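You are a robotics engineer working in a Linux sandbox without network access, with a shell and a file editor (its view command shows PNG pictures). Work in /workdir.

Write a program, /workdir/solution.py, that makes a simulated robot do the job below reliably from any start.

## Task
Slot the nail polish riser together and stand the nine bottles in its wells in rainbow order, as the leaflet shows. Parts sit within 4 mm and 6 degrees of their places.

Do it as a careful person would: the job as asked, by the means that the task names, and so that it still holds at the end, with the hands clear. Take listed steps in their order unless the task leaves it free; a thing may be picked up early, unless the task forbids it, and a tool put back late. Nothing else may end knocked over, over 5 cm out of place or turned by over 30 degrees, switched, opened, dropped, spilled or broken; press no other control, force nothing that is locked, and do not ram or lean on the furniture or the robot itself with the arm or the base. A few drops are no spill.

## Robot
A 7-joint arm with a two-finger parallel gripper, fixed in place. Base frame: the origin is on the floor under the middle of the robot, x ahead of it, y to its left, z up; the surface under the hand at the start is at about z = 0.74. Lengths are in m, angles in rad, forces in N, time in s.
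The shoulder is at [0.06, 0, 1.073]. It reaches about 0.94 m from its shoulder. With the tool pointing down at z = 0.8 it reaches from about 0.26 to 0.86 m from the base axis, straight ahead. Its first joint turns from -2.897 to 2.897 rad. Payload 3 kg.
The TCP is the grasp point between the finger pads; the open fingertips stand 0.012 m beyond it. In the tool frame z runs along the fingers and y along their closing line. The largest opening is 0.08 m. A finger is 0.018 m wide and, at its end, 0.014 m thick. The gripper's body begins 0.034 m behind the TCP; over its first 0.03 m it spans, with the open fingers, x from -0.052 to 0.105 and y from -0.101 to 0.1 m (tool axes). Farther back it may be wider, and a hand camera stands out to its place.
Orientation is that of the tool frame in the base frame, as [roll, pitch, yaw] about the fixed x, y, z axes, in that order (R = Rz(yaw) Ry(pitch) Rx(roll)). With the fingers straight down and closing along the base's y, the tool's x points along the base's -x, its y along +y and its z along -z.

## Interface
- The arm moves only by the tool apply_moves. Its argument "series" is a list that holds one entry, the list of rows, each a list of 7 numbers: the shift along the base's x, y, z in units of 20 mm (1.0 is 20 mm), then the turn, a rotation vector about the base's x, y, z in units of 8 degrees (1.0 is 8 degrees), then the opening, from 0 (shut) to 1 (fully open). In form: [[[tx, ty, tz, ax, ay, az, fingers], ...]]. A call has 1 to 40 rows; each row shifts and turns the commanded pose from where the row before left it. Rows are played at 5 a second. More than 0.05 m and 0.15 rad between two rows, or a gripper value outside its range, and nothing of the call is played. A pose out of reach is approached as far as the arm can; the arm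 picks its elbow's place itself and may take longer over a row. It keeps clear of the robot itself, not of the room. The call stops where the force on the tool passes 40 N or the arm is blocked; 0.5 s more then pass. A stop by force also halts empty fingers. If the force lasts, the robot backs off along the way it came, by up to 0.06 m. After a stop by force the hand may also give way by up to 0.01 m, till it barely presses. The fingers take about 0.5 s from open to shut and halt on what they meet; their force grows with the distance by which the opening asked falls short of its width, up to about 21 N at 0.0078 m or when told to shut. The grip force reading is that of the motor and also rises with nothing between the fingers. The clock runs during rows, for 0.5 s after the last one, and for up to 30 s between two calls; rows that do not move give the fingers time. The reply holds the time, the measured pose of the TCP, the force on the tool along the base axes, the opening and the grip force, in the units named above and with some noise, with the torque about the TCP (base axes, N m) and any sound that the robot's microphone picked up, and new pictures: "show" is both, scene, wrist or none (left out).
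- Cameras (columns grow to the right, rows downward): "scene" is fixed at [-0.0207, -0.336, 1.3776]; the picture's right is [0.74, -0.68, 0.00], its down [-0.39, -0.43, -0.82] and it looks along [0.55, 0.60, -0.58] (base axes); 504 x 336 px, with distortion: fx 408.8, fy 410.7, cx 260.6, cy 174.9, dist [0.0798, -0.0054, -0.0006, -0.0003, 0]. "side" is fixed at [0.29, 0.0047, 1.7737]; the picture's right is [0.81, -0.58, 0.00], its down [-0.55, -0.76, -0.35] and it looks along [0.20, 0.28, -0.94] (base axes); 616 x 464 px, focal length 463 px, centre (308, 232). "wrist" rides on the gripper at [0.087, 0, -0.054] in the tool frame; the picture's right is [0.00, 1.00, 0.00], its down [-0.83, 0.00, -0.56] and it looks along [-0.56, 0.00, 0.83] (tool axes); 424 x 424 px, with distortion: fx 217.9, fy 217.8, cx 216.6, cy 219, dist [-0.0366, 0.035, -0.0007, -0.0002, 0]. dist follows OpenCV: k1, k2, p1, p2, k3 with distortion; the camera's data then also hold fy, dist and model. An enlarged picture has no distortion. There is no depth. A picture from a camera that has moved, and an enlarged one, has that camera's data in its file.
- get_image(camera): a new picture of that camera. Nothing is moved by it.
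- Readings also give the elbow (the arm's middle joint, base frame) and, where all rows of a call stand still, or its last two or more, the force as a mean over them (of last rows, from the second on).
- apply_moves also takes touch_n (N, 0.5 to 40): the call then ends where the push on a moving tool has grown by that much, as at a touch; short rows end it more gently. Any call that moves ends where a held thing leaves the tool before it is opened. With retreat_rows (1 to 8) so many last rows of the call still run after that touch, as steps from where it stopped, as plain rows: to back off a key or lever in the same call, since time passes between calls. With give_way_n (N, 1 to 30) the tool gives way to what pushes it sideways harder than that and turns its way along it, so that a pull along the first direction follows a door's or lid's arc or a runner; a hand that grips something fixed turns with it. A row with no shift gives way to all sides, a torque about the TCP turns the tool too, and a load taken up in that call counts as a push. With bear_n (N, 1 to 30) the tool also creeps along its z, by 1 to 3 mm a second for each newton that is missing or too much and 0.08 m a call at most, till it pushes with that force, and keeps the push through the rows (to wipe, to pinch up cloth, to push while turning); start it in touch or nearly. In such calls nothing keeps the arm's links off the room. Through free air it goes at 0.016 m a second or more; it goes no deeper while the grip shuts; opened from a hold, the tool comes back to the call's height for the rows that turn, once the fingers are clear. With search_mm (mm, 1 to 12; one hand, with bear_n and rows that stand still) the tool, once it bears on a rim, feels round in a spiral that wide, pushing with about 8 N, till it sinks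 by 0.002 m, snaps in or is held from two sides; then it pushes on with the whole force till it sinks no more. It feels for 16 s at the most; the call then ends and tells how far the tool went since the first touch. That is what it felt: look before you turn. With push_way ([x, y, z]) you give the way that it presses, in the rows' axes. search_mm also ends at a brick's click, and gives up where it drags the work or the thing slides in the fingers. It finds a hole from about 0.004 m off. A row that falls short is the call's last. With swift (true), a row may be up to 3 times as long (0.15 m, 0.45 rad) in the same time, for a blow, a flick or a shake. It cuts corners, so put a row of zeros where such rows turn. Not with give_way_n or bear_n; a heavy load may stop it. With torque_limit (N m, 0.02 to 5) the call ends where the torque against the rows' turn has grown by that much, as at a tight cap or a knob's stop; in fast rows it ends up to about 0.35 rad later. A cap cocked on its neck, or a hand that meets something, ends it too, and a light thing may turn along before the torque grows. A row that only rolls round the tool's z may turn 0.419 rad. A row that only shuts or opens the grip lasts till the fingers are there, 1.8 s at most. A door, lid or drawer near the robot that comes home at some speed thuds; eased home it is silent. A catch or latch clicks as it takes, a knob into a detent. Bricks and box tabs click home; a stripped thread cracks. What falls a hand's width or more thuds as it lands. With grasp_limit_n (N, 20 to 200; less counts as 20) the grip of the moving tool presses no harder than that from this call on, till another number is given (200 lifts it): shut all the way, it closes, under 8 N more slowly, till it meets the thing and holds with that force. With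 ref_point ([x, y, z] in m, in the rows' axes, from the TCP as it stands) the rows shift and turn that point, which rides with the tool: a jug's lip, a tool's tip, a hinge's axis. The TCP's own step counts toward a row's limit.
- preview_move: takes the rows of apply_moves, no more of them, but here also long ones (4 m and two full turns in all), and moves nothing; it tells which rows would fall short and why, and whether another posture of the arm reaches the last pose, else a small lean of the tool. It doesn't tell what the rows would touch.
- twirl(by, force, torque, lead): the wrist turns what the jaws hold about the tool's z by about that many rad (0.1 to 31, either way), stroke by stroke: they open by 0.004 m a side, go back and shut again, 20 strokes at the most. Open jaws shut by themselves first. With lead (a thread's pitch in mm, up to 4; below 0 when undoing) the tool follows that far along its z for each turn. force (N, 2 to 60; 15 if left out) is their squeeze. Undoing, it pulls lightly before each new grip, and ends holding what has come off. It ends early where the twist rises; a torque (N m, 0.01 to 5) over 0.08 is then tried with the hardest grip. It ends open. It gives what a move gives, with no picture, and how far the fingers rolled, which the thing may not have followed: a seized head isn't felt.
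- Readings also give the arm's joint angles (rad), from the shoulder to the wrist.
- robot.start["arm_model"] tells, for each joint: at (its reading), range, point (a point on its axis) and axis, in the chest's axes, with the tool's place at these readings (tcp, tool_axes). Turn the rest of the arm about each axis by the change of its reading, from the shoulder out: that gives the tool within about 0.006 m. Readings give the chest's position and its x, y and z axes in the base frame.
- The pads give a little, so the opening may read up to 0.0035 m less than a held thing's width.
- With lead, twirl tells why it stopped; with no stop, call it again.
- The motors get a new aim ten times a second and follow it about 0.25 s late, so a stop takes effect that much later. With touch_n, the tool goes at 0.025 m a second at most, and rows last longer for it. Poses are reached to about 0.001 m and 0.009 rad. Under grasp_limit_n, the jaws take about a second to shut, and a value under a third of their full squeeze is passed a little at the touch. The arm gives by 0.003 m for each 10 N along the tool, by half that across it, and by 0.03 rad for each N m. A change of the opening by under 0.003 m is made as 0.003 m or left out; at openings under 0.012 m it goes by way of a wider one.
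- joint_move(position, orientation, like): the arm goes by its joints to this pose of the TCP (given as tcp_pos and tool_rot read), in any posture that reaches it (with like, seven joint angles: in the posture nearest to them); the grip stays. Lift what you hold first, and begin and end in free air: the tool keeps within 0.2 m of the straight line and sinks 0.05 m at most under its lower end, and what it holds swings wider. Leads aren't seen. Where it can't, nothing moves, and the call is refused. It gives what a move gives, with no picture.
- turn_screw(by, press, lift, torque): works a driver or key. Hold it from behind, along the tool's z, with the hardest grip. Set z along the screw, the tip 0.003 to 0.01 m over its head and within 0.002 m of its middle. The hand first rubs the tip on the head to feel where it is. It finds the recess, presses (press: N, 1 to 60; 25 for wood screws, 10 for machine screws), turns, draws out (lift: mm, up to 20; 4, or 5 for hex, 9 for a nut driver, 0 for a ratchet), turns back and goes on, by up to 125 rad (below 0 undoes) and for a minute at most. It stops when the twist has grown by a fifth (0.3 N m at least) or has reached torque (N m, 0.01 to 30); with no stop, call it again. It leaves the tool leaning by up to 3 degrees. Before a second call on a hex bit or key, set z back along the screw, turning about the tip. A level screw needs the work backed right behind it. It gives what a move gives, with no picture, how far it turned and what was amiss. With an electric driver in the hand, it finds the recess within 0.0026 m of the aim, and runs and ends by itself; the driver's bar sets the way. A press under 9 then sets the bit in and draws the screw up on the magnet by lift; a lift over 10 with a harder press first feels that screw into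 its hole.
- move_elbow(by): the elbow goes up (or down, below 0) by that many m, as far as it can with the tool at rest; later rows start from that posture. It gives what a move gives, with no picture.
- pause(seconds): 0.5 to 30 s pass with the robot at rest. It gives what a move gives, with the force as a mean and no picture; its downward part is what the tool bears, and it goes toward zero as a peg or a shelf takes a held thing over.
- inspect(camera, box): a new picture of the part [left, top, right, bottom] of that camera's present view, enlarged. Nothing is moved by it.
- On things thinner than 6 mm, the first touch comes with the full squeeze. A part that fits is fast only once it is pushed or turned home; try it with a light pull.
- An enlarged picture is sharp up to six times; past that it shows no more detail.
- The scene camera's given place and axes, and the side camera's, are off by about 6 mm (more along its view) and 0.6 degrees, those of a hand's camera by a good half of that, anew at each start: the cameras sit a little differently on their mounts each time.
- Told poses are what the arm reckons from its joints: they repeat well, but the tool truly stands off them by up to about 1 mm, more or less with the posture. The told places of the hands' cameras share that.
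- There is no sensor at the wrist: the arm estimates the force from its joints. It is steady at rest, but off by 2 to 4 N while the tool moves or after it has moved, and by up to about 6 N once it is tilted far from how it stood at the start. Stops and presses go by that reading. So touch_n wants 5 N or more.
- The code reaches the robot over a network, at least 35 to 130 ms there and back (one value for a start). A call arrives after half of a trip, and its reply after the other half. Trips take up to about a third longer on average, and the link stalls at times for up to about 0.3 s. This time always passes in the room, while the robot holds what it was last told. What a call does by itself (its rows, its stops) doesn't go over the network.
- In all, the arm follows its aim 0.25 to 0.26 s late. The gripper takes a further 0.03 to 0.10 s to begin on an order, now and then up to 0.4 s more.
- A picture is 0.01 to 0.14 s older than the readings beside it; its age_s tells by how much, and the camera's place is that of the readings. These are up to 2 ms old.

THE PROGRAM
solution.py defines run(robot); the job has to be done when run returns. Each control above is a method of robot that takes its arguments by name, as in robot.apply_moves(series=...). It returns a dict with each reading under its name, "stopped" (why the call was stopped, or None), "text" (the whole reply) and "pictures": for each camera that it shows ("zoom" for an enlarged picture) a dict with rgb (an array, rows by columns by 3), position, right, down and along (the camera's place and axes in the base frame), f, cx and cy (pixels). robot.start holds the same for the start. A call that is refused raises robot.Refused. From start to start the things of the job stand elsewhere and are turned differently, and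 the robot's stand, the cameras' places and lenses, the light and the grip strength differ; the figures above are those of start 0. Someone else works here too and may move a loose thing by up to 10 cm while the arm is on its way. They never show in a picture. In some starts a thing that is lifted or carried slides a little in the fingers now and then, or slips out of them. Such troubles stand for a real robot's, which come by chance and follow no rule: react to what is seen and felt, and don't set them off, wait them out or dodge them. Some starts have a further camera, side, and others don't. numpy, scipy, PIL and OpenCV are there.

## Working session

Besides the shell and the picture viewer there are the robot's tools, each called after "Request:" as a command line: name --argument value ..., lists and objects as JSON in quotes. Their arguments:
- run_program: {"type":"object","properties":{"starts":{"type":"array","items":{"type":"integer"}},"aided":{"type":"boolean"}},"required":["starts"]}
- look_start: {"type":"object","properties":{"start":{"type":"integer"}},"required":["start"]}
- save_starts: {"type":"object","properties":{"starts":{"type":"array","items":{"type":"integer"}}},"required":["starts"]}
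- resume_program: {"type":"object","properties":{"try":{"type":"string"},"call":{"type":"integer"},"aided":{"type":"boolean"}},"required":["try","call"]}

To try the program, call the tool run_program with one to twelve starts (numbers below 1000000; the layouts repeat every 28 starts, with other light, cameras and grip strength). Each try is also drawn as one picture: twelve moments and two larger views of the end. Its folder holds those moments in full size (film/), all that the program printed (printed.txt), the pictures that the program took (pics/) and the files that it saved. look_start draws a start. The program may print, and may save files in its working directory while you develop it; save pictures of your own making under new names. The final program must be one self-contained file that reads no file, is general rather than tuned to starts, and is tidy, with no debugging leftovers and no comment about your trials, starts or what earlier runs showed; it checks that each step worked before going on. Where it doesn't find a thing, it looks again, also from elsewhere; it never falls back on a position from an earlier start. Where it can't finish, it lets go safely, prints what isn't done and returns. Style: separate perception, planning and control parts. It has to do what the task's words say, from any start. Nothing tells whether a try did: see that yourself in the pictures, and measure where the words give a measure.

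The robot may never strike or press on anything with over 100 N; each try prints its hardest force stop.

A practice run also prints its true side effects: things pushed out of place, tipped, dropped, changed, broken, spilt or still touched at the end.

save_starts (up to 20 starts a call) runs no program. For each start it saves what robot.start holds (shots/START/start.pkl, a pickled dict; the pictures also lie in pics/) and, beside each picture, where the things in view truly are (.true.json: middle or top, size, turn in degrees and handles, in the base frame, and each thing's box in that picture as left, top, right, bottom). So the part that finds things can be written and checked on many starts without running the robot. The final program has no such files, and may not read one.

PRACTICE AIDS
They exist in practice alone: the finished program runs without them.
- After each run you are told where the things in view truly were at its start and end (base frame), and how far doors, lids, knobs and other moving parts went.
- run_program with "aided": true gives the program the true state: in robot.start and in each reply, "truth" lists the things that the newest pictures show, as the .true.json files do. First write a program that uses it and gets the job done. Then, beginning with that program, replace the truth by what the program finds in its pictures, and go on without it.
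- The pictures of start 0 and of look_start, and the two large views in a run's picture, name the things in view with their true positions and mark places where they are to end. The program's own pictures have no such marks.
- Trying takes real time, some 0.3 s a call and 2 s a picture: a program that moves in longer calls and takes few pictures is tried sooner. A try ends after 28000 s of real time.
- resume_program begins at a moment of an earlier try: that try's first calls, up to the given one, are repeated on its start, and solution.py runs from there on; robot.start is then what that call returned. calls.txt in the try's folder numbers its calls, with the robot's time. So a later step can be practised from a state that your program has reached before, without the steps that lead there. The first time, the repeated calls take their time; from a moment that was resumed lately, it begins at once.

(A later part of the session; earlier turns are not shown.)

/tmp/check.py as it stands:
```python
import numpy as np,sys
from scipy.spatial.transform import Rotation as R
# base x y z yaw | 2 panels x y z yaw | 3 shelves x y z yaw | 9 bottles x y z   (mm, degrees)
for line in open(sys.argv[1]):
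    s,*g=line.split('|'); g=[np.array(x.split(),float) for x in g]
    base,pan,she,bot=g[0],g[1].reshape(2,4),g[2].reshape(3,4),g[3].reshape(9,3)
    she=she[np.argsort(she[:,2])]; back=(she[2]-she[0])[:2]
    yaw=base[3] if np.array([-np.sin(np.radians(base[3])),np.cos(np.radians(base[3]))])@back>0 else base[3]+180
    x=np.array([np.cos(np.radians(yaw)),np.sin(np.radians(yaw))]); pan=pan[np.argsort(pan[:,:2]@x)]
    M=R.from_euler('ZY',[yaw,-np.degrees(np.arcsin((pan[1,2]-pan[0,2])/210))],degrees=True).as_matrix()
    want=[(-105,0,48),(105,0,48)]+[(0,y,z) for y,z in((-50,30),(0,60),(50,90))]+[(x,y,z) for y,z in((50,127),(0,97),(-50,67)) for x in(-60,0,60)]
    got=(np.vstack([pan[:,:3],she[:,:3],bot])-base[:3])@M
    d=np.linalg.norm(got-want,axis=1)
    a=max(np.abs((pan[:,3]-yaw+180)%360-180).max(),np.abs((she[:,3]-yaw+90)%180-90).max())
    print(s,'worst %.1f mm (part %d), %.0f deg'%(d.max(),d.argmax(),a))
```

View /workdir/runs/048_start220/film.png

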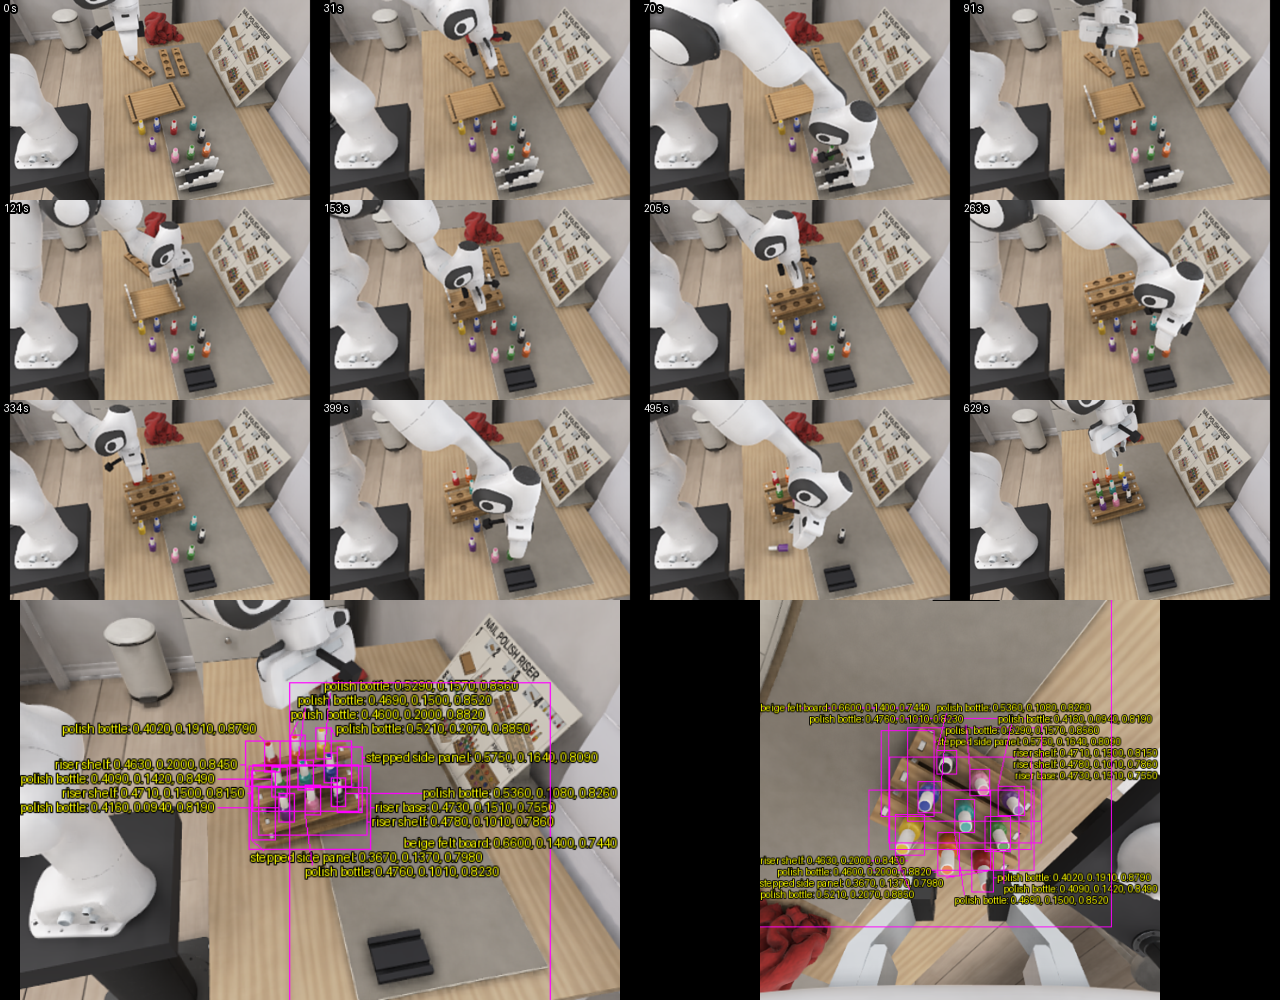

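Request:
run_program --starts '[228,229,230,231,232,233,234,235,236,237,238,239]'

```text
start 228: the program ran to its end; ended at 648 s after 336 calls; force stops 0; side effects: none; picture: runs/049_start228/film.png
truly, at the start (base frame, m): riser base middle [0.577, 0.29, 0.756], turned -90.0 degrees; stepped side panel middle [0.567, -0.071, 0.803], turned -90.0 degrees; stepped side panel middle [0.567, -0.119, 0.803], turned -90.0 degrees; riser shelf middle [0.388, 0.511, 0.748], turned 72.0 degrees; riser shelf middle [0.585, 0.638, 0.756], turned -88.0 degrees; riser shelf middle [0.715, 0.579, 0.756], turned -117.0 degrees; polish bottle middle [0.372, 0.155, 0.779], turned -145.0 degrees; polish bottle middle [0.633, -0.023, 0.787], turned 22.0 degrees; polish bottle middle [0.42, 0.135, 0.755], turned -89.0 degrees; polish bottle middle [0.567, -0.006, 0.787], turned -90.0 degrees; polish bottle middle [0.465, 0.053, 0.779], turned -103.0 degrees; polish bottle middle [0.567, 0.081, 0.787], turned -95.0 degrees; polish bottle middle [0.373, 0.08, 0.779], turned 135.0 degrees; polish bottle middle [0.505, -0.006, 0.787], turned -90.0 degrees; polish bottle middle [0.624, 0.11, 0.787], turned -115.0 degrees
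truly, at the end (base frame, m): riser base middle [0.577, 0.29, 0.756], turned -90.0 degrees; stepped side panel middle [0.577, 0.395, 0.804], turned -90.0 degrees; stepped side panel middle [0.578, 0.185, 0.804], turned -90.0 degrees; riser shelf middle [0.528, 0.29, 0.786], turned 90.0 degrees; riser shelf middle [0.578, 0.291, 0.816], turned -90.0 degrees; riser shelf middle [0.628, 0.291, 0.846], turned -90.0 degrees; polish bottle middle [0.627, 0.351, 0.883], turned 117.0 degrees; polish bottle middle [0.627, 0.29, 0.883], turned -22.0 degrees; polish bottle middle [0.627, 0.231, 0.883], turned -132.0 degrees; polish bottle middle [0.578, 0.35, 0.853], turned -120.0 degrees; polish bottle middle [0.577, 0.291, 0.853], turned 145.0 degrees; polish bottle middle [0.578, 0.23, 0.853], turned -117.0 degrees; polish bottle middle [0.527, 0.35, 0.823], turned -86.0 degrees; polish bottle middle [0.529, 0.29, 0.823], turned -89.0 degrees; polish bottle middle [0.529, 0.23, 0.823], turned 176.0 degrees; beige felt board middle [0.66, 0.29, 0.744], turned -90.0 degrees
Setback: stopped in row 3: the held thing left the tool; the commanded pose is now the measured one
Setback: stopped in row 5: the held thing left the tool; the commanded pose is now the measured one
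The riser is built and the nine bottles stand in rainbow order.

start 229: the program ran to its end; ended at 448 s after 262 calls; force stops 0; side effects: none; picture: runs/049_start229/film.png
truly, at the start (base frame, m): riser base middle [0.536, 0.274, 0.756], turned 175.0 degrees; stepped side panel middle [0.567, -0.121, 0.803], turned -90.0 degrees; stepped side panel middle [0.567, -0.169, 0.803], turned -90.0 degrees; riser shelf middle [0.445, 0.53, 0.753], turned -123.0 degrees; riser shelf middle [0.588, 0.52, 0.756], turned -90.0 degrees; riser shelf middle [0.665, 0.52, 0.756], turned -90.0 degrees; polish bottle middle [0.573, 0.055, 0.787], turned -96.0 degrees; polish bottle middle [0.629, -0.056, 0.787], turned -90.0 degrees; polish bottle middle [0.467, 0.124, 0.779], turned -177.0 degrees; polish bottle middle [0.506, -0.032, 0.787], turned 118.0 degrees; polish bottle middle [0.629, 0.068, 0.787], turned -90.0 degrees; polish bottle middle [0.401, 0.13, 0.779], turned 37.0 degrees; polish bottle middle [0.343, 0.081, 0.779], turned 26.0 degrees; polish bottle middle [0.426, 0.019, 0.779], turned 121.0 degrees; polish bottle middle [0.629, 0.006, 0.787], turned -90.0 degrees; beige felt board middle [0.66, 0.24, 0.744], turned -90.0 degrees
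truly, at the end (base frame, m): riser base middle [0.536, 0.274, 0.756], turned 175.0 degrees; stepped side panel middle [0.641, 0.265, 0.804], turned -5.0 degrees; stepped side panel middle [0.432, 0.284, 0.804], turned -5.0 degrees; riser shelf middle [0.537, 0.275, 0.816], turned 175.0 degrees; riser shelf middle [0.531, 0.224, 0.786], turned 175.0 degrees; riser shelf middle [0.541, 0.324, 0.846], turned 175.0 degrees; polish bottle middle [0.483, 0.329, 0.883], turned -106.0 degrees; polish bottle middle [0.542, 0.323, 0.883], turned -61.0 degrees; polish bottle middle [0.602, 0.318, 0.883], turned 164.0 degrees; polish bottle middle [0.478, 0.279, 0.853], turned 163.0 degrees; polish bottle middle [0.537, 0.274, 0.853], turned 4.0 degrees; polish bottle middle [0.597, 0.268, 0.853], turned -46.0 degrees; polish bottle middle [0.471, 0.23, 0.823], turned -68.0 degrees; polish bottle middle [0.532, 0.225, 0.823], turned 9.0 degrees; polish bottle middle [0.591, 0.218, 0.823], turned -21.0 degrees; beige felt board middle [0.66, 0.24, 0.744], turned -90.0 degrees
The riser is built and the nine bottles stand in rainbow order.

start 230: the program ran to its end; ended at 506 s after 274 calls; force stops 0; side effects: none; picture: runs/049_start230/film.png
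truly, at the start (base frame, m): riser base middle [0.577, 0.29, 0.756], turned -90.0 degrees; stepped side panel middle [0.567, -0.071, 0.803], turned -90.0 degrees; stepped side panel middle [0.567, -0.119, 0.803], turned -90.0 degrees; riser shelf middle [0.422, 0.49, 0.753], turned -161.0 degrees; riser shelf middle [0.588, 0.57, 0.756], turned -90.0 degrees; riser shelf middle [0.714, 0.547, 0.756], turned 96.0 degrees; polish bottle middle [0.381, 0.016, 0.779], turned 26.0 degrees; polish bottle middle [0.621, 0.025, 0.787], turned -89.0 degrees; polish bottle middle [0.499, 0.07, 0.787], turned -177.0 degrees; polish bottle middle [0.426, 0.084, 0.779], turned -52.0 degrees; polish bottle middle [0.629, 0.118, 0.787], turned -90.0 degrees; polish bottle middle [0.503, 0.015, 0.787], turned -19.0 degrees; polish bottle middle [0.567, 0.118, 0.787], turned -90.0 degrees; polish bottle middle [0.371, 0.168, 0.779], turned -95.0 degrees; polish bottle middle [0.554, 0.069, 0.787], turned -162.0 degrees; beige felt board middle [0.66, 0.29, 0.744], turned -90.0 degrees
truly, at the end (base frame, m): riser base middle [0.577, 0.29, 0.756], turned -90.0 degrees; stepped side panel middle [0.577, 0.395, 0.804], turned -90.0 degrees; stepped side panel middle [0.578, 0.185, 0.804], turned -90.0 degrees; riser shelf middle [0.577, 0.289, 0.816], turned 90.0 degrees; riser shelf middle [0.527, 0.289, 0.786], turned -90.0 degrees; riser shelf middle [0.628, 0.289, 0.846], turned -90.0 degrees; polish bottle middle [0.628, 0.349, 0.883], turned -51.0 degrees; polish bottle middle [0.628, 0.289, 0.883], turned -144.0 degrees; polish bottle middle [0.628, 0.229, 0.883], turned 72.0 degrees; polish bottle middle [0.576, 0.35, 0.853], turned 86.0 degrees; polish bottle middle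 [0.578, 0.289, 0.853], turned 170.0 degrees; polish bottle middle [0.578, 0.228, 0.853], turned -35.0 degrees; polish bottle middle [0.526, 0.349, 0.823], turned -162.0 degrees; polish bottle middle [0.526, 0.29, 0.823], turned 46.0 degrees; polish bottle middle [0.527, 0.228, 0.823], turned -168.0 degrees; beige felt board middle [0.66, 0.29, 0.744], turned -90.0 degrees
Setback: stopped in row 3: the held thing left the tool; the commanded pose is now the measured one
The riser is built and the nine bottles stand in rainbow order.

start 231: the program ran to its end; ended at 557 s after 308 calls; force stops 0; side effects: none; picture: runs/049_start231/film.png
truly, at the start (base frame, m): riser base middle [0.592, 0.26, 0.756], turned 18.0 degrees; stepped side panel middle [0.567, -0.121, 0.803], turned -90.0 degrees; stepped side panel middle [0.567, -0.169, 0.803], turned -90.0 degrees; riser shelf middle [0.511, 0.52, 0.756], turned -90.0 degrees; riser shelf middle [0.604, 0.521, 0.756], turned 90.0 degrees; riser shelf middle [0.68, 0.561, 0.756], turned 85.0 degrees; polish bottle middle [0.567, 0.006, 0.787], turned -90.0 degrees; polish bottle middle [0.629, -0.056, 0.787], turned -90.0 degrees; polish bottle middle [0.556, -0.059, 0.787], turned -19.0 degrees; polish bottle middle [0.415, 0.103, 0.779], turned -91.0 degrees; polish bottle middle [0.594, 0.062, 0.787], turned -25.0 degrees; polish bottle middle [0.505, 0.006, 0.787], turned -90.0 degrees; polish bottle middle [0.418, 0.038, 0.779], turned -30.0 degrees; polish bottle middle [0.535, 0.075, 0.787], turned -109.0 degrees; polish bottle middle [0.629, 0.006, 0.787], turned -90.0 degrees; beige felt board middle [0.66, 0.24, 0.744], turned -90.0 degrees
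truly, at the end (base frame, m): riser base middle [0.592, 0.26, 0.756], turned 18.0 degrees; stepped side panel middle [0.492, 0.228, 0.804], turned 18.0 degrees; stepped side panel middle [0.692, 0.293, 0.804], turned 18.0 degrees; riser shelf middle [0.608, 0.214, 0.786], turned -162.0 degrees; riser shelf middle [0.593, 0.261, 0.816], turned 18.0 degrees; riser shelf middle [0.577, 0.308, 0.846], turned -162.0 degrees; polish bottle middle [0.521, 0.291, 0.883], turned -87.0 degrees; polish bottle middle [0.578, 0.308, 0.883], turned -67.0 degrees; polish bottle middle [0.635, 0.326, 0.883], turned 6.0 degrees; polish bottle middle [0.536, 0.243, 0.853], turned 122.0 degrees; polish bottle middle [0.593, 0.261, 0.853], turned 61.0 degrees; polish bottle middle [0.651, 0.279, 0.853], turned -104.0 degrees; polish bottle middle [0.551, 0.195, 0.823], turned 113.0 degrees; polish bottle middle [0.608, 0.214, 0.823], turned -25.0 degrees; polish bottle middle [0.665, 0.233, 0.823], turned 2.0 degrees; beige felt board middle [0.66, 0.24, 0.744], turned -90.0 degrees
Setback: stopped in row 3: the held thing left the tool; the commanded pose is now the measured one
Setback: stopped in row 3: the held thing left the tool; the commanded pose is now the measured one
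Setback: stopped in row 5: the held thing left the tool; the commanded pose is now the measured one
The riser is built and the nine bottles stand in rainbow order.

start 232: the program ran to its end; ended at 569 s after 293 calls; force stops 0; side effects: none; picture: runs/049_start232/film.png
truly, at the start (base frame, m): riser base middle [0.66, 0.224, 0.756], turned 178.0 degrees; stepped side panel middle [0.617, -0.121, 0.803], turned -90.0 degrees; stepped side panel middle [0.617, -0.169, 0.803], turned -90.0 degrees; riser shelf middle [0.431, 0.49, 0.752], turned 28.0 degrees; riser shelf middle [0.638, 0.52, 0.756], turned -90.0 degrees; riser shelf middle [0.716, 0.504, 0.756], turned -98.0 degrees; polish bottle middle [0.617, 0.006, 0.787], turned -90.0 degrees; polish bottle middle [0.679, 0.061, 0.787], turned 9.0 degrees; polish bottle middle [0.478, 0.078, 0.755], turned -108.0 degrees; polish bottle middle [0.617, -0.056, 0.787], turned -90.0 degrees; polish bottle middle [0.393, 0.065, 0.779], turned 173.0 degrees; polish bottle middle [0.555, 0.006, 0.787], turned -90.0 degrees; polish bottle middle [0.463, 0.039, 0.779], turned -118.0 degrees; polish bottle middle [0.555, -0.056, 0.787], turned -90.0 degrees; polish bottle middle [0.695, 0.014, 0.787], turned 5.0 degrees; beige felt board middle [0.71, 0.24, 0.744], turned -90.0 degrees
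truly, at the end (base frame, m): riser base middle [0.66, 0.224, 0.756], turned 178.0 degrees; stepped side panel middle [0.555, 0.228, 0.804], turned -2.0 degrees; stepped side panel middle [0.765, 0.219, 0.804], turned -2.0 degrees; riser shelf middle [0.659, 0.173, 0.786], turned 178.0 degrees; riser shelf middle [0.661, 0.223, 0.816], turned 178.0 degrees; riser shelf middle [0.663, 0.273, 0.846], turned -2.0 degrees; polish bottle middle [0.604, 0.276, 0.883], turned -125.0 degrees; polish bottle middle [0.664, 0.274, 0.883], turned 1.0 degrees; polish bottle middle [0.724, 0.27, 0.883], turned 164.0 degrees; polish bottle middle [0.602, 0.225, 0.853], turned -27.0 degrees; polish bottle middle [0.662, 0.223, 0.853], turned 55.0 degrees; polish bottle middle [0.722, 0.22, 0.853], turned -153.0 degrees; polish bottle middle [0.6, 0.175, 0.823], turned -81.0 degrees; polish bottle middle [0.66, 0.173, 0.823], turned 4.0 degrees; polish bottle middle [0.719, 0.17, 0.823], turned 96.0 degrees; beige felt board middle [0.71, 0.24, 0.744], turned -90.0 degrees
Setback: stopped in row 3: the held thing left the tool; the commanded pose is now the measured one
The riser is built and the nine bottles stand in rainbow order.

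start 233: the program ran to its end; ended at 521 s after 286 calls; force stops 1, the hardest at 40 N; side effects: none; picture: runs/049_start233/film.png
truly, at the start (base frame, m): riser base middle [0.309, 0.578, 0.756], turned -45.0 degrees; stepped side panel middle [0.557, 0.316, 0.803], turned -45.0 degrees; stepped side panel middle [0.591, 0.282, 0.803], turned -45.0 degrees; riser shelf middle [0.064, 0.729, 0.756], turned -45.0 degrees; riser shelf middle [0.004, 0.599, 0.748], turned 103.0 degrees; riser shelf middle [0.193, 0.832, 0.756], turned 111.0 degrees; polish bottle middle [0.421, 0.376, 0.787], turned -69.0 degrees; polish bottle middle [0.506, 0.443, 0.787], turned -51.0 degrees; polish bottle middle [0.384, 0.427, 0.787], turned -132.0 degrees; polish bottle middle [0.563, 0.405, 0.787], turned -148.0 degrees; polish bottle middle [0.474, 0.484, 0.787], turned 36.0 degrees; polish bottle middle [0.33, 0.256, 0.779], turned 146.0 degrees; polish bottle middle [0.275, 0.364, 0.779], turned -89.0 degrees; polish bottle middle [0.467, 0.318, 0.787], turned -45.0 degrees; polish bottle middle [0.363, 0.331, 0.779], turned -12.0 degrees; panel holder middle [0.581, 0.306, 0.756], turned -45.0 degrees
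truly, at the end (base frame, m): riser base middle [0.309, 0.578, 0.756], turned -45.0 degrees; stepped side panel middle [0.235, 0.652, 0.804], turned -45.0 degrees; stepped side panel middle [0.383, 0.504, 0.804], turned -45.0 degrees; riser shelf middle [0.31, 0.578, 0.816], turned -45.0 degrees; riser shelf middle [0.275, 0.542, 0.786], turned 135.0 degrees; riser shelf middle [0.345, 0.613, 0.846], turned 135.0 degrees; polish bottle middle [0.304, 0.655, 0.883], turned -172.0 degrees; polish bottle middle [0.346, 0.613, 0.883], turned -153.0 degrees; polish bottle middle [0.388, 0.57, 0.883], turned 150.0 degrees; polish bottle middle [0.267, 0.62, 0.853], turned 174.0 degrees; polish bottle middle [0.31, 0.577, 0.853], turned -25.0 degrees; polish bottle middle [0.353, 0.535, 0.853], turned -26.0 degrees; polish bottle middle [0.233, 0.584, 0.823], turned -156.0 degrees; polish bottle middle [0.276, 0.542, 0.823], turned -34.0 degrees; polish bottle middle [0.317, 0.5, 0.823], turned -25.0 degrees; beige felt board middle [0.367, 0.637, 0.744], turned -45.0 degrees
Setback: stopped in row 10: the force on the tool passed its limit at 40 N (the readings are from after the stop); the commanded pose is now the measured one
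Setback: shelf 3 is no longer where it was
Setback: stopped in row 3: the held thing left the tool; the commanded pose is now the measured one
The riser is built and the nine bottles stand in rainbow order.

start 234: the program ran to its end; ended at 471 s after 275 calls; force stops 0; side effects: none; picture: runs/049_start234/film.png
truly, at the start (base frame, m): riser base middle [0.491, 0.144, 0.756], turned 145.0 degrees; stepped side panel middle [0.567, -0.221, 0.803], turned -90.0 degrees; stepped side panel middle [0.567, -0.269, 0.803], turned -90.0 degrees; riser shelf middle [0.418, 0.342, 0.753], turned -1.0 degrees; riser shelf middle [0.588, 0.42, 0.756], turned -90.0 degrees; riser shelf middle [0.704, 0.335, 0.756], turned -88.0 degrees; polish bottle middle [0.433, -0.044, 0.779], turned 36.0 degrees; polish bottle middle [0.629, -0.156, 0.787], turned -90.0 degrees; polish bottle middle [0.505, -0.032, 0.787], turned -90.0 degrees; polish bottle middle [0.499, -0.145, 0.787], turned -164.0 degrees; polish bottle middle [0.629, -0.032, 0.787], turned -90.0 degrees; polish bottle middle [0.518, -0.089, 0.787], turned -103.0 degrees; polish bottle middle [0.567, -0.032, 0.787], turned -90.0 degrees; polish bottle middle [0.442, -0.134, 0.779], turned -130.0 degrees; polish bottle middle [0.6, -0.101, 0.787], turned -86.0 degrees
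truly, at the end (base frame, m): riser base middle [0.491, 0.144, 0.756], turned 145.0 degrees; stepped side panel middle [0.577, 0.083, 0.804], turned -35.0 degrees; stepped side panel middle [0.406, 0.205, 0.804], turned -35.0 degrees; riser shelf middle [0.52, 0.186, 0.846], turned 144.0 degrees; riser shelf middle [0.492, 0.144, 0.816], turned 144.0 degrees; riser shelf middle [0.462, 0.104, 0.786], turned 144.0 degrees; polish bottle middle [0.472, 0.22, 0.883], turned -9.0 degrees; polish bottle middle [0.521, 0.186, 0.883], turned -112.0 degrees; polish bottle middle [0.569, 0.151, 0.883], turned -62.0 degrees; polish bottle middle [0.443, 0.179, 0.853], turned -121.0 degrees; polish bottle middle [0.493, 0.144, 0.853], turned -78.0 degrees; polish bottle middle [0.541, 0.108, 0.853], turned 155.0 degrees; polish bottle middle [0.414, 0.14, 0.823], turned -78.0 degrees; polish bottle middle [0.462, 0.105, 0.823], turned -59.0 degrees; polish bottle middle [0.511, 0.07, 0.823], turned -22.0 degrees; beige felt board middle [0.66, 0.14, 0.744], turned -90.0 degrees
Setback: stopped in row 3: the held thing left the tool; the commanded pose is now the measured one
The riser is built and the nine bottles stand in rainbow order.

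start 235: the program ran to its end; ended at 474 s after 263 calls; force stops 0; side effects: none; picture: runs/049_start235/film.png
truly, at the start (base frame, m): riser base middle [0.342, 0.638, 0.756], turned 42.0 degrees; stepped side panel middle [0.557, 0.315, 0.803], turned -45.0 degrees; stepped side panel middle [0.591, 0.281, 0.803], turned -45.0 degrees; riser shelf middle [0.074, 0.721, 0.756], turned 140.0 degrees; riser shelf middle [0.119, 0.783, 0.756], turned -45.0 degrees; riser shelf middle [0.218, 0.857, 0.756], turned -13.0 degrees; polish bottle middle [0.568, 0.401, 0.787], turned 169.0 degrees; polish bottle middle [0.321, 0.249, 0.779], turned -37.0 degrees; polish bottle middle [0.474, 0.412, 0.787], turned -113.0 degrees; polish bottle middle [0.314, 0.353, 0.779], turned -26.0 degrees; polish bottle middle [0.467, 0.493, 0.787], turned -45.0 degrees; polish bottle middle [0.502, 0.359, 0.787], turned -58.0 degrees; polish bottle middle [0.403, 0.486, 0.787], turned 170.0 degrees; polish bottle middle [0.346, 0.445, 0.787], turned 169.0 degrees; polish bottle middle [0.39, 0.396, 0.787], turned 39.0 degrees; beige felt board middle [0.368, 0.636, 0.744], turned -45.0 degrees
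truly, at the end (base frame, m): riser base middle [0.342, 0.638, 0.756], turned 42.0 degrees; stepped side panel middle [0.421, 0.708, 0.804], turned 42.0 degrees; stepped side panel middle [0.265, 0.567, 0.804], turned 42.0 degrees; riser shelf middle [0.376, 0.601, 0.786], turned 42.0 degrees; riser shelf middle [0.343, 0.637, 0.816], turned 42.0 degrees; riser shelf middle [0.31, 0.675, 0.846], turned 42.0 degrees; polish bottle middle [0.266, 0.635, 0.883], turned 176.0 degrees; polish bottle middle [0.311, 0.675, 0.883], turned -33.0 degrees; polish bottle middle [0.355, 0.715, 0.883], turned -142.0 degrees; polish bottle middle [0.299, 0.598, 0.853], turned 12.0 degrees; polish bottle middle [0.343, 0.637, 0.853], turned 25.0 degrees; polish bottle middle [0.389, 0.678, 0.853], turned 23.0 degrees; polish bottle middle [0.331, 0.561, 0.823], turned -153.0 degrees; polish bottle middle [0.377, 0.602, 0.823], turned -111.0 degrees; polish bottle middle [0.421, 0.641, 0.823], turned 126.0 degrees; beige felt board middle [0.368, 0.636, 0.744], turned -45.0 degrees
The riser is built and the nine bottles stand in rainbow order.

start 236: the program ran to its end; ended at 508 s after 281 calls; force stops 0; side effects: none; picture: runs/049_start236/film.png
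truly, at the start (base frame, m): riser base middle [0.309, 0.578, 0.756], turned -45.0 degrees; stepped side panel middle [0.557, 0.316, 0.803], turned -45.0 degrees; stepped side panel middle [0.591, 0.282, 0.803], turned -45.0 degrees; riser shelf middle [0.008, 0.661, 0.752], turned 159.0 degrees; riser shelf middle [0.118, 0.784, 0.756], turned -45.0 degrees; riser shelf middle [0.173, 0.838, 0.756], turned -45.0 degrees; polish bottle middle [0.467, 0.405, 0.787], turned -45.0 degrees; polish bottle middle [0.555, 0.405, 0.787], turned -45.0 degrees; polish bottle middle [0.38, 0.405, 0.787], turned -45.0 degrees; polish bottle middle [0.505, 0.352, 0.787], turned -85.0 degrees; polish bottle middle [0.499, 0.474, 0.787], turned 115.0 degrees; polish bottle middle [0.275, 0.294, 0.779], turned -121.0 degrees; polish bottle middle [0.44, 0.453, 0.787], turned 29.0 degrees; polish bottle middle [0.401, 0.362, 0.787], turned -53.0 degrees; polish bottle middle [0.246, 0.35, 0.779], turned 127.0 degrees
truly, at the end (base frame, m): riser base middle [0.309, 0.578, 0.756], turned -45.0 degrees; stepped side panel middle [0.234, 0.652, 0.804], turned -45.0 degrees; stepped side panel middle [0.383, 0.503, 0.804], turned -45.0 degrees; riser shelf middle [0.273, 0.541, 0.786], turned 135.0 degrees; riser shelf middle [0.309, 0.577, 0.816], turned -45.0 degrees; riser shelf middle [0.343, 0.613, 0.846], turned 135.0 degrees; polish bottle middle [0.301, 0.654, 0.883], turned -146.0 degrees; polish bottle middle [0.344, 0.612, 0.883], turned -95.0 degrees; polish bottle middle [0.386, 0.569, 0.883], turned -153.0 degrees; polish bottle middle [0.267, 0.619, 0.853], turned -135.0 degrees; polish bottle middle [0.309, 0.577, 0.853], turned 41.0 degrees; polish bottle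 middle [0.351, 0.534, 0.853], turned 27.0 degrees; polish bottle middle [0.23, 0.583, 0.823], turned -46.0 degrees; polish bottle middle [0.273, 0.54, 0.823], turned -66.0 degrees; polish bottle middle [0.316, 0.498, 0.823], turned 131.0 degrees; beige felt board middle [0.367, 0.637, 0.744], turned -45.0 degrees
The riser is built and the nine bottles stand in rainbow order.

start 237: the program ran to its end; ended at 475 s after 273 calls; force stops 0; side effects: none; picture: runs/049_start237/film.png
truly, at the start (base frame, m): riser base middle [0.351, 0.64, 0.756], turned 136.0 degrees; stepped side panel middle [0.557, 0.315, 0.803], turned -45.0 degrees; stepped side panel middle [0.591, 0.281, 0.803], turned -45.0 degrees; riser shelf middle [0.209, 0.596, 0.756], turned -42.0 degrees; riser shelf middle [0.019, 0.614, 0.748], turned 123.0 degrees; riser shelf middle [0.173, 0.838, 0.756], turned -45.0 degrees; polish bottle middle [0.34, 0.465, 0.787], turned 87.0 degrees; polish bottle middle [0.328, 0.375, 0.779], turned 117.0 degrees; polish bottle middle [0.38, 0.405, 0.787], turned -45.0 degrees; polish bottle middle [0.46, 0.405, 0.787], turned 44.0 degrees; polish bottle middle [0.412, 0.45, 0.787], turned -96.0 degrees; polish bottle middle [0.548, 0.429, 0.787], turned 143.0 degrees; polish bottle middle [0.416, 0.359, 0.787], turned -131.0 degrees; polish bottle middle [0.519, 0.348, 0.787], turned -1.0 degrees; polish bottle middle [0.34, 0.262, 0.779], turned -10.0 degrees; panel holder middle [0.581, 0.305, 0.756], turned -45.0 degrees
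truly, at the end (base frame, m): riser base middle [0.352, 0.64, 0.756], turned 136.0 degrees; stepped side panel middle [0.276, 0.713, 0.804], turned -44.0 degrees; stepped side panel middle [0.427, 0.568, 0.804], turned -44.0 degrees; riser shelf middle [0.351, 0.641, 0.816], turned -44.0 degrees; riser shelf middle [0.317, 0.605, 0.786], turned 136.0 degrees; riser shelf middle [0.387, 0.677, 0.846], turned -44.0 degrees; polish bottle middle [0.344, 0.718, 0.883], turned 5.0 degrees; polish bottle middle [0.386, 0.676, 0.883], turned 40.0 degrees; polish bottle middle [0.43, 0.635, 0.883], turned -137.0 degrees; polish bottle middle [0.309, 0.682, 0.853], turned 35.0 degrees; polish bottle middle [0.351, 0.641, 0.853], turned -114.0 degrees; polish bottle middle [0.395, 0.6, 0.853], turned 136.0 degrees; polish bottle middle [0.274, 0.647, 0.823], turned -170.0 degrees; polish bottle middle [0.317, 0.605, 0.823], turned -3.0 degrees; polish bottle middle [0.36, 0.563, 0.823], turned -138.0 degrees; beige felt board middle [0.368, 0.636, 0.744], turned -45.0 degrees
Setback: stopped in row 3: the held thing left the tool; the commanded pose is now the measured one
The riser is built and the nine bottles stand in rainbow order.

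start 238: the program ran to its end; ended at 503 s after 279 calls; force stops 0; side effects: none; picture: runs/049_start238/film.png
truly, at the start (base frame, m): riser base middle [0.586, 0.259, 0.756], turned 169.0 degrees; stepped side panel middle [0.567, -0.071, 0.803], turned -90.0 degrees; stepped side panel middle [0.567, -0.119, 0.803], turned -90.0 degrees; riser shelf middle [0.511, 0.57, 0.756], turned -90.0 degrees; riser shelf middle [0.588, 0.57, 0.756], turned -90.0 degrees; riser shelf middle [0.665, 0.57, 0.756], turned -90.0 degrees; polish bottle middle [0.519, -0.008, 0.787], turned 28.0 degrees; polish bottle middle [0.629, -0.006, 0.787], turned -90.0 degrees; polish bottle middle [0.505, 0.118, 0.787], turned -90.0 degrees; polish bottle middle [0.567, -0.006, 0.787], turned -90.0 degrees; polish bottle middle [0.405, 0.052, 0.781], turned 77.0 degrees; polish bottle middle [0.443, 0.053, 0.778], turned 162.0 degrees; polish bottle middle [0.567, 0.118, 0.787], turned -90.0 degrees; polish bottle middle [0.379, 0.177, 0.779], turned -172.0 degrees; polish bottle middle [0.629, 0.056, 0.787], turned -90.0 degrees
truly, at the end (base frame, m): riser base middle [0.586, 0.259, 0.756], turned 169.0 degrees; stepped side panel middle [0.69, 0.239, 0.804], turned -11.0 degrees; stepped side panel middle [0.484, 0.28, 0.804], turned -11.0 degrees; riser shelf middle [0.578, 0.21, 0.786], turned 169.0 degrees; riser shelf middle [0.587, 0.259, 0.816], turned 169.0 degrees; riser shelf middle [0.597, 0.308, 0.846], turned -11.0 degrees; polish bottle middle [0.539, 0.32, 0.883], turned 19.0 degrees; polish bottle middle [0.597, 0.307, 0.883], turned -162.0 degrees; polish bottle middle [0.657, 0.297, 0.883], turned -114.0 degrees; polish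 bottle middle [0.529, 0.27, 0.853], turned -69.0 degrees; polish bottle middle [0.587, 0.259, 0.853], turned -46.0 degrees; polish bottle middle [0.646, 0.246, 0.853], turned 36.0 degrees; polish bottle middle [0.519, 0.221, 0.823], turned -68.0 degrees; polish bottle middle [0.578, 0.21, 0.823], turned 63.0 degrees; polish bottle middle [0.637, 0.198, 0.823], turned -32.0 degrees; beige felt board middle [0.66, 0.29, 0.744], turned -90.0 degrees
Setback: shelf 3 is no longer where it was
Setback: teal lies a little differently
The riser is built and the nine bottles stand in rainbow order.

start 239: the program ran to its end; ended at 473 s after 266 calls; force stops 0; side effects: none; picture: runs/049_start239/film.png
truly, at the start (base frame, m): riser base middle [0.542, 0.278, 0.756], turned -9.0 degrees; stepped side panel middle [0.567, -0.071, 0.803], turned -90.0 degrees; stepped side panel middle [0.567, -0.119, 0.803], turned -90.0 degrees; riser shelf middle [0.425, 0.534, 0.753], turned 29.0 degrees; riser shelf middle [0.588, 0.57, 0.756], turned -90.0 degrees; riser shelf middle [0.665, 0.57, 0.756], turned -90.0 degrees; polish bottle middle [0.509, 0.128, 0.787], turned 160.0 degrees; polish bottle middle [0.614, -0.022, 0.787], turned -17.0 degrees; polish bottle middle [0.519, 0.028, 0.787], turned 98.0 degrees; polish bottle middle [0.57, 0.047, 0.787], turned 93.0 degrees; polish bottle middle [0.629, 0.118, 0.787], turned -90.0 degrees; polish bottle middle [0.378, 0.111, 0.779], turned 65.0 degrees; polish bottle middle [0.567, 0.118, 0.787], turned -90.0 degrees; polish bottle middle [0.393, 0.021, 0.779], turned -48.0 degrees; polish bottle middle [0.628, 0.043, 0.787], turned 4.0 degrees
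truly, at the end (base frame, m): riser base middle [0.542, 0.278, 0.756], turned -9.0 degrees; stepped side panel middle [0.646, 0.262, 0.804], turned -9.0 degrees; stepped side panel middle [0.439, 0.295, 0.804], turned -9.0 degrees; riser shelf middle [0.535, 0.229, 0.786], turned 171.0 degrees; riser shelf middle [0.543, 0.279, 0.816], turned -9.0 degrees; riser shelf middle [0.55, 0.328, 0.846], turned 171.0 degrees; polish bottle middle [0.492, 0.338, 0.883], turned 137.0 degrees; polish bottle middle [0.551, 0.329, 0.883], turned -52.0 degrees; polish bottle middle [0.61, 0.318, 0.883], turned 101.0 degrees; polish bottle middle [0.485, 0.289, 0.853], turned 140.0 degrees; polish bottle middle [0.544, 0.279, 0.853], turned -50.0 degrees; polish bottle middle [0.602, 0.269, 0.853], turned -5.0 degrees; polish bottle middle [0.476, 0.239, 0.823], turned -65.0 degrees; polish bottle middle [0.535, 0.228, 0.823], turned -121.0 degrees; polish bottle middle [0.595, 0.22, 0.823], turned 21.0 degrees; beige felt board middle [0.66, 0.29, 0.744], turned -90.0 degrees
The riser is built and the nine bottles stand in rainbow order.
```

```bash
cd /workdir; cmp solution.py /tmp/final_048.py && echo same; cat > /tmp/end049.txt <<'EOF'
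228|577 290 756 -90|577 395 804 -90 578 185 804 -90|528 290 786 90 578 291 816 -90 628 291 846 -90|627 351 883 627 290 883 627 231 883 578 350 853 577 291 853 578 230 853 527 350 823 529 290 823 529 230 823
229|536 274 756 175|641 265 804 -5 432 284 804 -5|537 275 816 175 531 224 786 175 541 324 846 175|483 329 883 542 323 883 602 318 883 478 279 853 537 274 853 597 268 853 471 230 823 532 225 823 591 218 823
230|577 290 756 -90|577 395 804 -90 578 185 804 -90|577 289 816 90 527 289 786 -90 628 289 846 -90|628 349 883 628 289 883 628 229 883 576 350 853 578 289 853 578 228 853 526 349 823 526 290 823 527 228 823
231|592 260 756 18|492 228 804 18 692 293 804 18|608 214 786 -162 593 261 816 18 577 308 846 -162|521 291 883 578 308 883 635 326 883 536 243 853 593 261 853 651 279 853 551 195 823 608 214 823 665 233 823
232|660 224 756 178|555 228 804 -2 765 219 804 -2|659 173 786 178 661 223 816 178 663 273 846 -2|604 276 883 664 274 883 724 270 883 602 225 853 662 223 853 722 220 853 600 175 823 660 173 823 719 170 823
233|309 578 756 -45|235 652 804 -45 383 504 804 -45|310 578 816 -45 275 542 786 135 345 613 846 135|304 655 883 346 613 883 388 570 883 267 620 853 310 577 853 353 535 853 233 584 823 276 542 823 317 500 823
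234|491 144 756 145|577 83 804 -35 406 205 804 -35|520 186 846 144 492 144 816 144 462 104 786 144|472 220 883 521 186 883 569 151 883 443 179 853 493 144 853 541 108 853 414 140 823 462 105 823 511 70 823
235|342 638 756 42|421 708 804 42 265 567 804 42|376 601 786 42 343 637 816 42 310 675 846 42|266 635 883 311 675 883 355 715 883 299 598 853 343 637 853 389 678 853 331 561 823 377 602 823 421 641 823
236|309 578 756 -45|234 652 804 -45 383 503 804 -45|273 541 786 135 309 577 816 -45 343 613 846 135|301 654 883 344 612 883 386 569 883 267 619 853 309 577 853 351 534 853 230 583 823 273 540 823 316 498 823
237|352 640 756 136|276 713 804 -44 427 568 804 -44|351 641 816 -44 317 605 786 136 387 677 846 -44|344 718 883 386 676 883 430 635 883 309 682 853 351 641 853 395 600 853 274 647 823 317 605 823 360 563 823
238|586 259 756 169|690 239 804 -11 484 280 804 -11|578 210 786 169 587 259 816 169 597 308 846 -11|539 320 883 597 307 883 657 297 883 529 270 853 587 259 853 646 246 853 519 221 823 578 210 823 637 198 823
239|542 278 756 -9|646 262 804 -9 439 295 804 -9|535 229 786 171 543 279 816 -9 550 328 846 171|492 338 883 551 329 883 610 318 883 485 289 853 544 279 853 602 269 853 476 239 823 535 228 823 595 220 823
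EOF
python /tmp/check.py /tmp/end049.txt; cat /tmp/mont.py; sed -n 55,110p runs/049_start233/calls.txt | awk '{printf "%s:%s:%s  ",$1,$2,substr($4,1,4)}'; echo; ls runs/049_start233/pics | grep png | head -50 | tr '\n' ' '
```

```text
same
228 worst 2.0 mm (part 12), 0 deg
229 worst 2.4 mm (part 5), 0 deg
230 worst 2.2 mm (part 10), 0 deg
231 worst 2.5 mm (part 5), 0 deg
232 worst 3.0 mm (part 7), 0 deg
233 worst 2.4 mm (part 12), 0 deg
234 worst 2.7 mm (part 11), 1 deg
235 worst 2.5 mm (part 6), 0 deg
236 worst 2.7 mm (part 12), 0 deg
237 worst 1.7 mm (part 10), 0 deg
238 worst 2.6 mm (part 7), 0 deg
239 worst 2.8 mm (part 8), 0 deg
import cv2,glob,numpy as np,sys
run,a,b=sys.argv[1],int(sys.argv[2]),int(sys.argv[3]); S=int(sys.argv[4]) if len(sys.argv)>4 else 380
fs=sorted(glob.glob(f'/workdir/runs/{run}/pics/*_zoom.png'))[a:b]
ims=[]
for i,f in enumerate(fs):
    im=cv2.resize(cv2.imread(f),(S,S)); cv2.putText(im,'%d:'%(a+i)+f.split('/')[-1][:3],(5,20),0,0.7,(0,255,255),2); ims.append(im)
while len(ims)%4: ims.append(ims[0]*0)
cv2.imwrite('/tmp/mont.png',np.vstack([np.hstack(ims[i:i+4]) for i in range(0,len(ims),4)]))
55:117.5:insp  56:119.2:appl  57:120.8:appl  58:120.9:insp  59:124.2:appl  60:124.3:insp  61:127.4:appl  62:127.5:insp  63:134.3:appl  64:134.4:insp  65:138.4:appl  66:141.8:appl  67:141.9:insp  68:145.5:appl  69:145.6:insp  70:149.4:appl  71:149.5:insp  72:156.8:appl  73:156.9:insp  74:160.4:appl  75:160.5:insp  76:164.8:appl  77:164.9:insp  78:166.4:appl  79:167.6:appl  80:171.0:appl  81:171.1:insp  82:174.3:appl  83:174.4:insp  84:175.5:appl  85:178.3:appl  86:178.4:insp  87:179.9:appl  88:181.5:appl  89:181.6:insp  90:187.6:appl  91:187.7:insp  92:190.7:appl  93:190.8:insp  94:197.2:appl  95:197.3:insp  96:201.7:appl  97:201.8:insp  98:203.4:appl  99:204.7:appl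  100:208.1:appl  101:208.2:insp  102:211.5:appl  103:211.6:insp  104:212.7:appl  105:215.3:appl  106:215.4:insp  107:216.9:appl  108:218.5:appl  109:218.6:insp  110:221.9:appl  
000_scene.png 000_side.png 000_wrist.png 002_zoom.png 005_zoom.png 007_zoom.png 010_zoom.png 012_zoom.png 015_zoom.png 017_zoom.png 020_zoom.png 025_zoom.png 028_zoom.png 031_zoom.png 033_zoom.png 039_zoom.png 041_zoom.png 045_zoom.png 048_zoom.png 051_zoom.png 053_zoom.png 056_zoom.png 058_zoom.png 063_zoom.png 066_zoom.png 069_zoom.png 073_zoom.png 075_zoom.png 078_zoom.png 081_zoom.png 085_zoom.png 087_zoom.png 090_zoom.png 092_zoom.png 095_zoom.png 097_zoom.png 102_zoom.png 104_zoom.png 107_zoom.png 111_zoom.png 113_zoom.png 115_zoom.png 118_zoom.png 120_zoom.png 125_zoom.png 127_zoom.png 130_zoom.png 133_zoom.png 136_zoom.png 138_zoom.png 
```

```bash
cd /workdir; awk '$4=="inspect"{n++; if($1>=58&&$1<=77) print n-1, $1}' runs/049_start233/calls.txt | tr '\n' ';'; python /tmp/mont.py 049_start233 22 30 300
```

```text
23 58;24 60;25 62;26 64;27 67;28 69;29 71;30 73;31 75;32 77;
```

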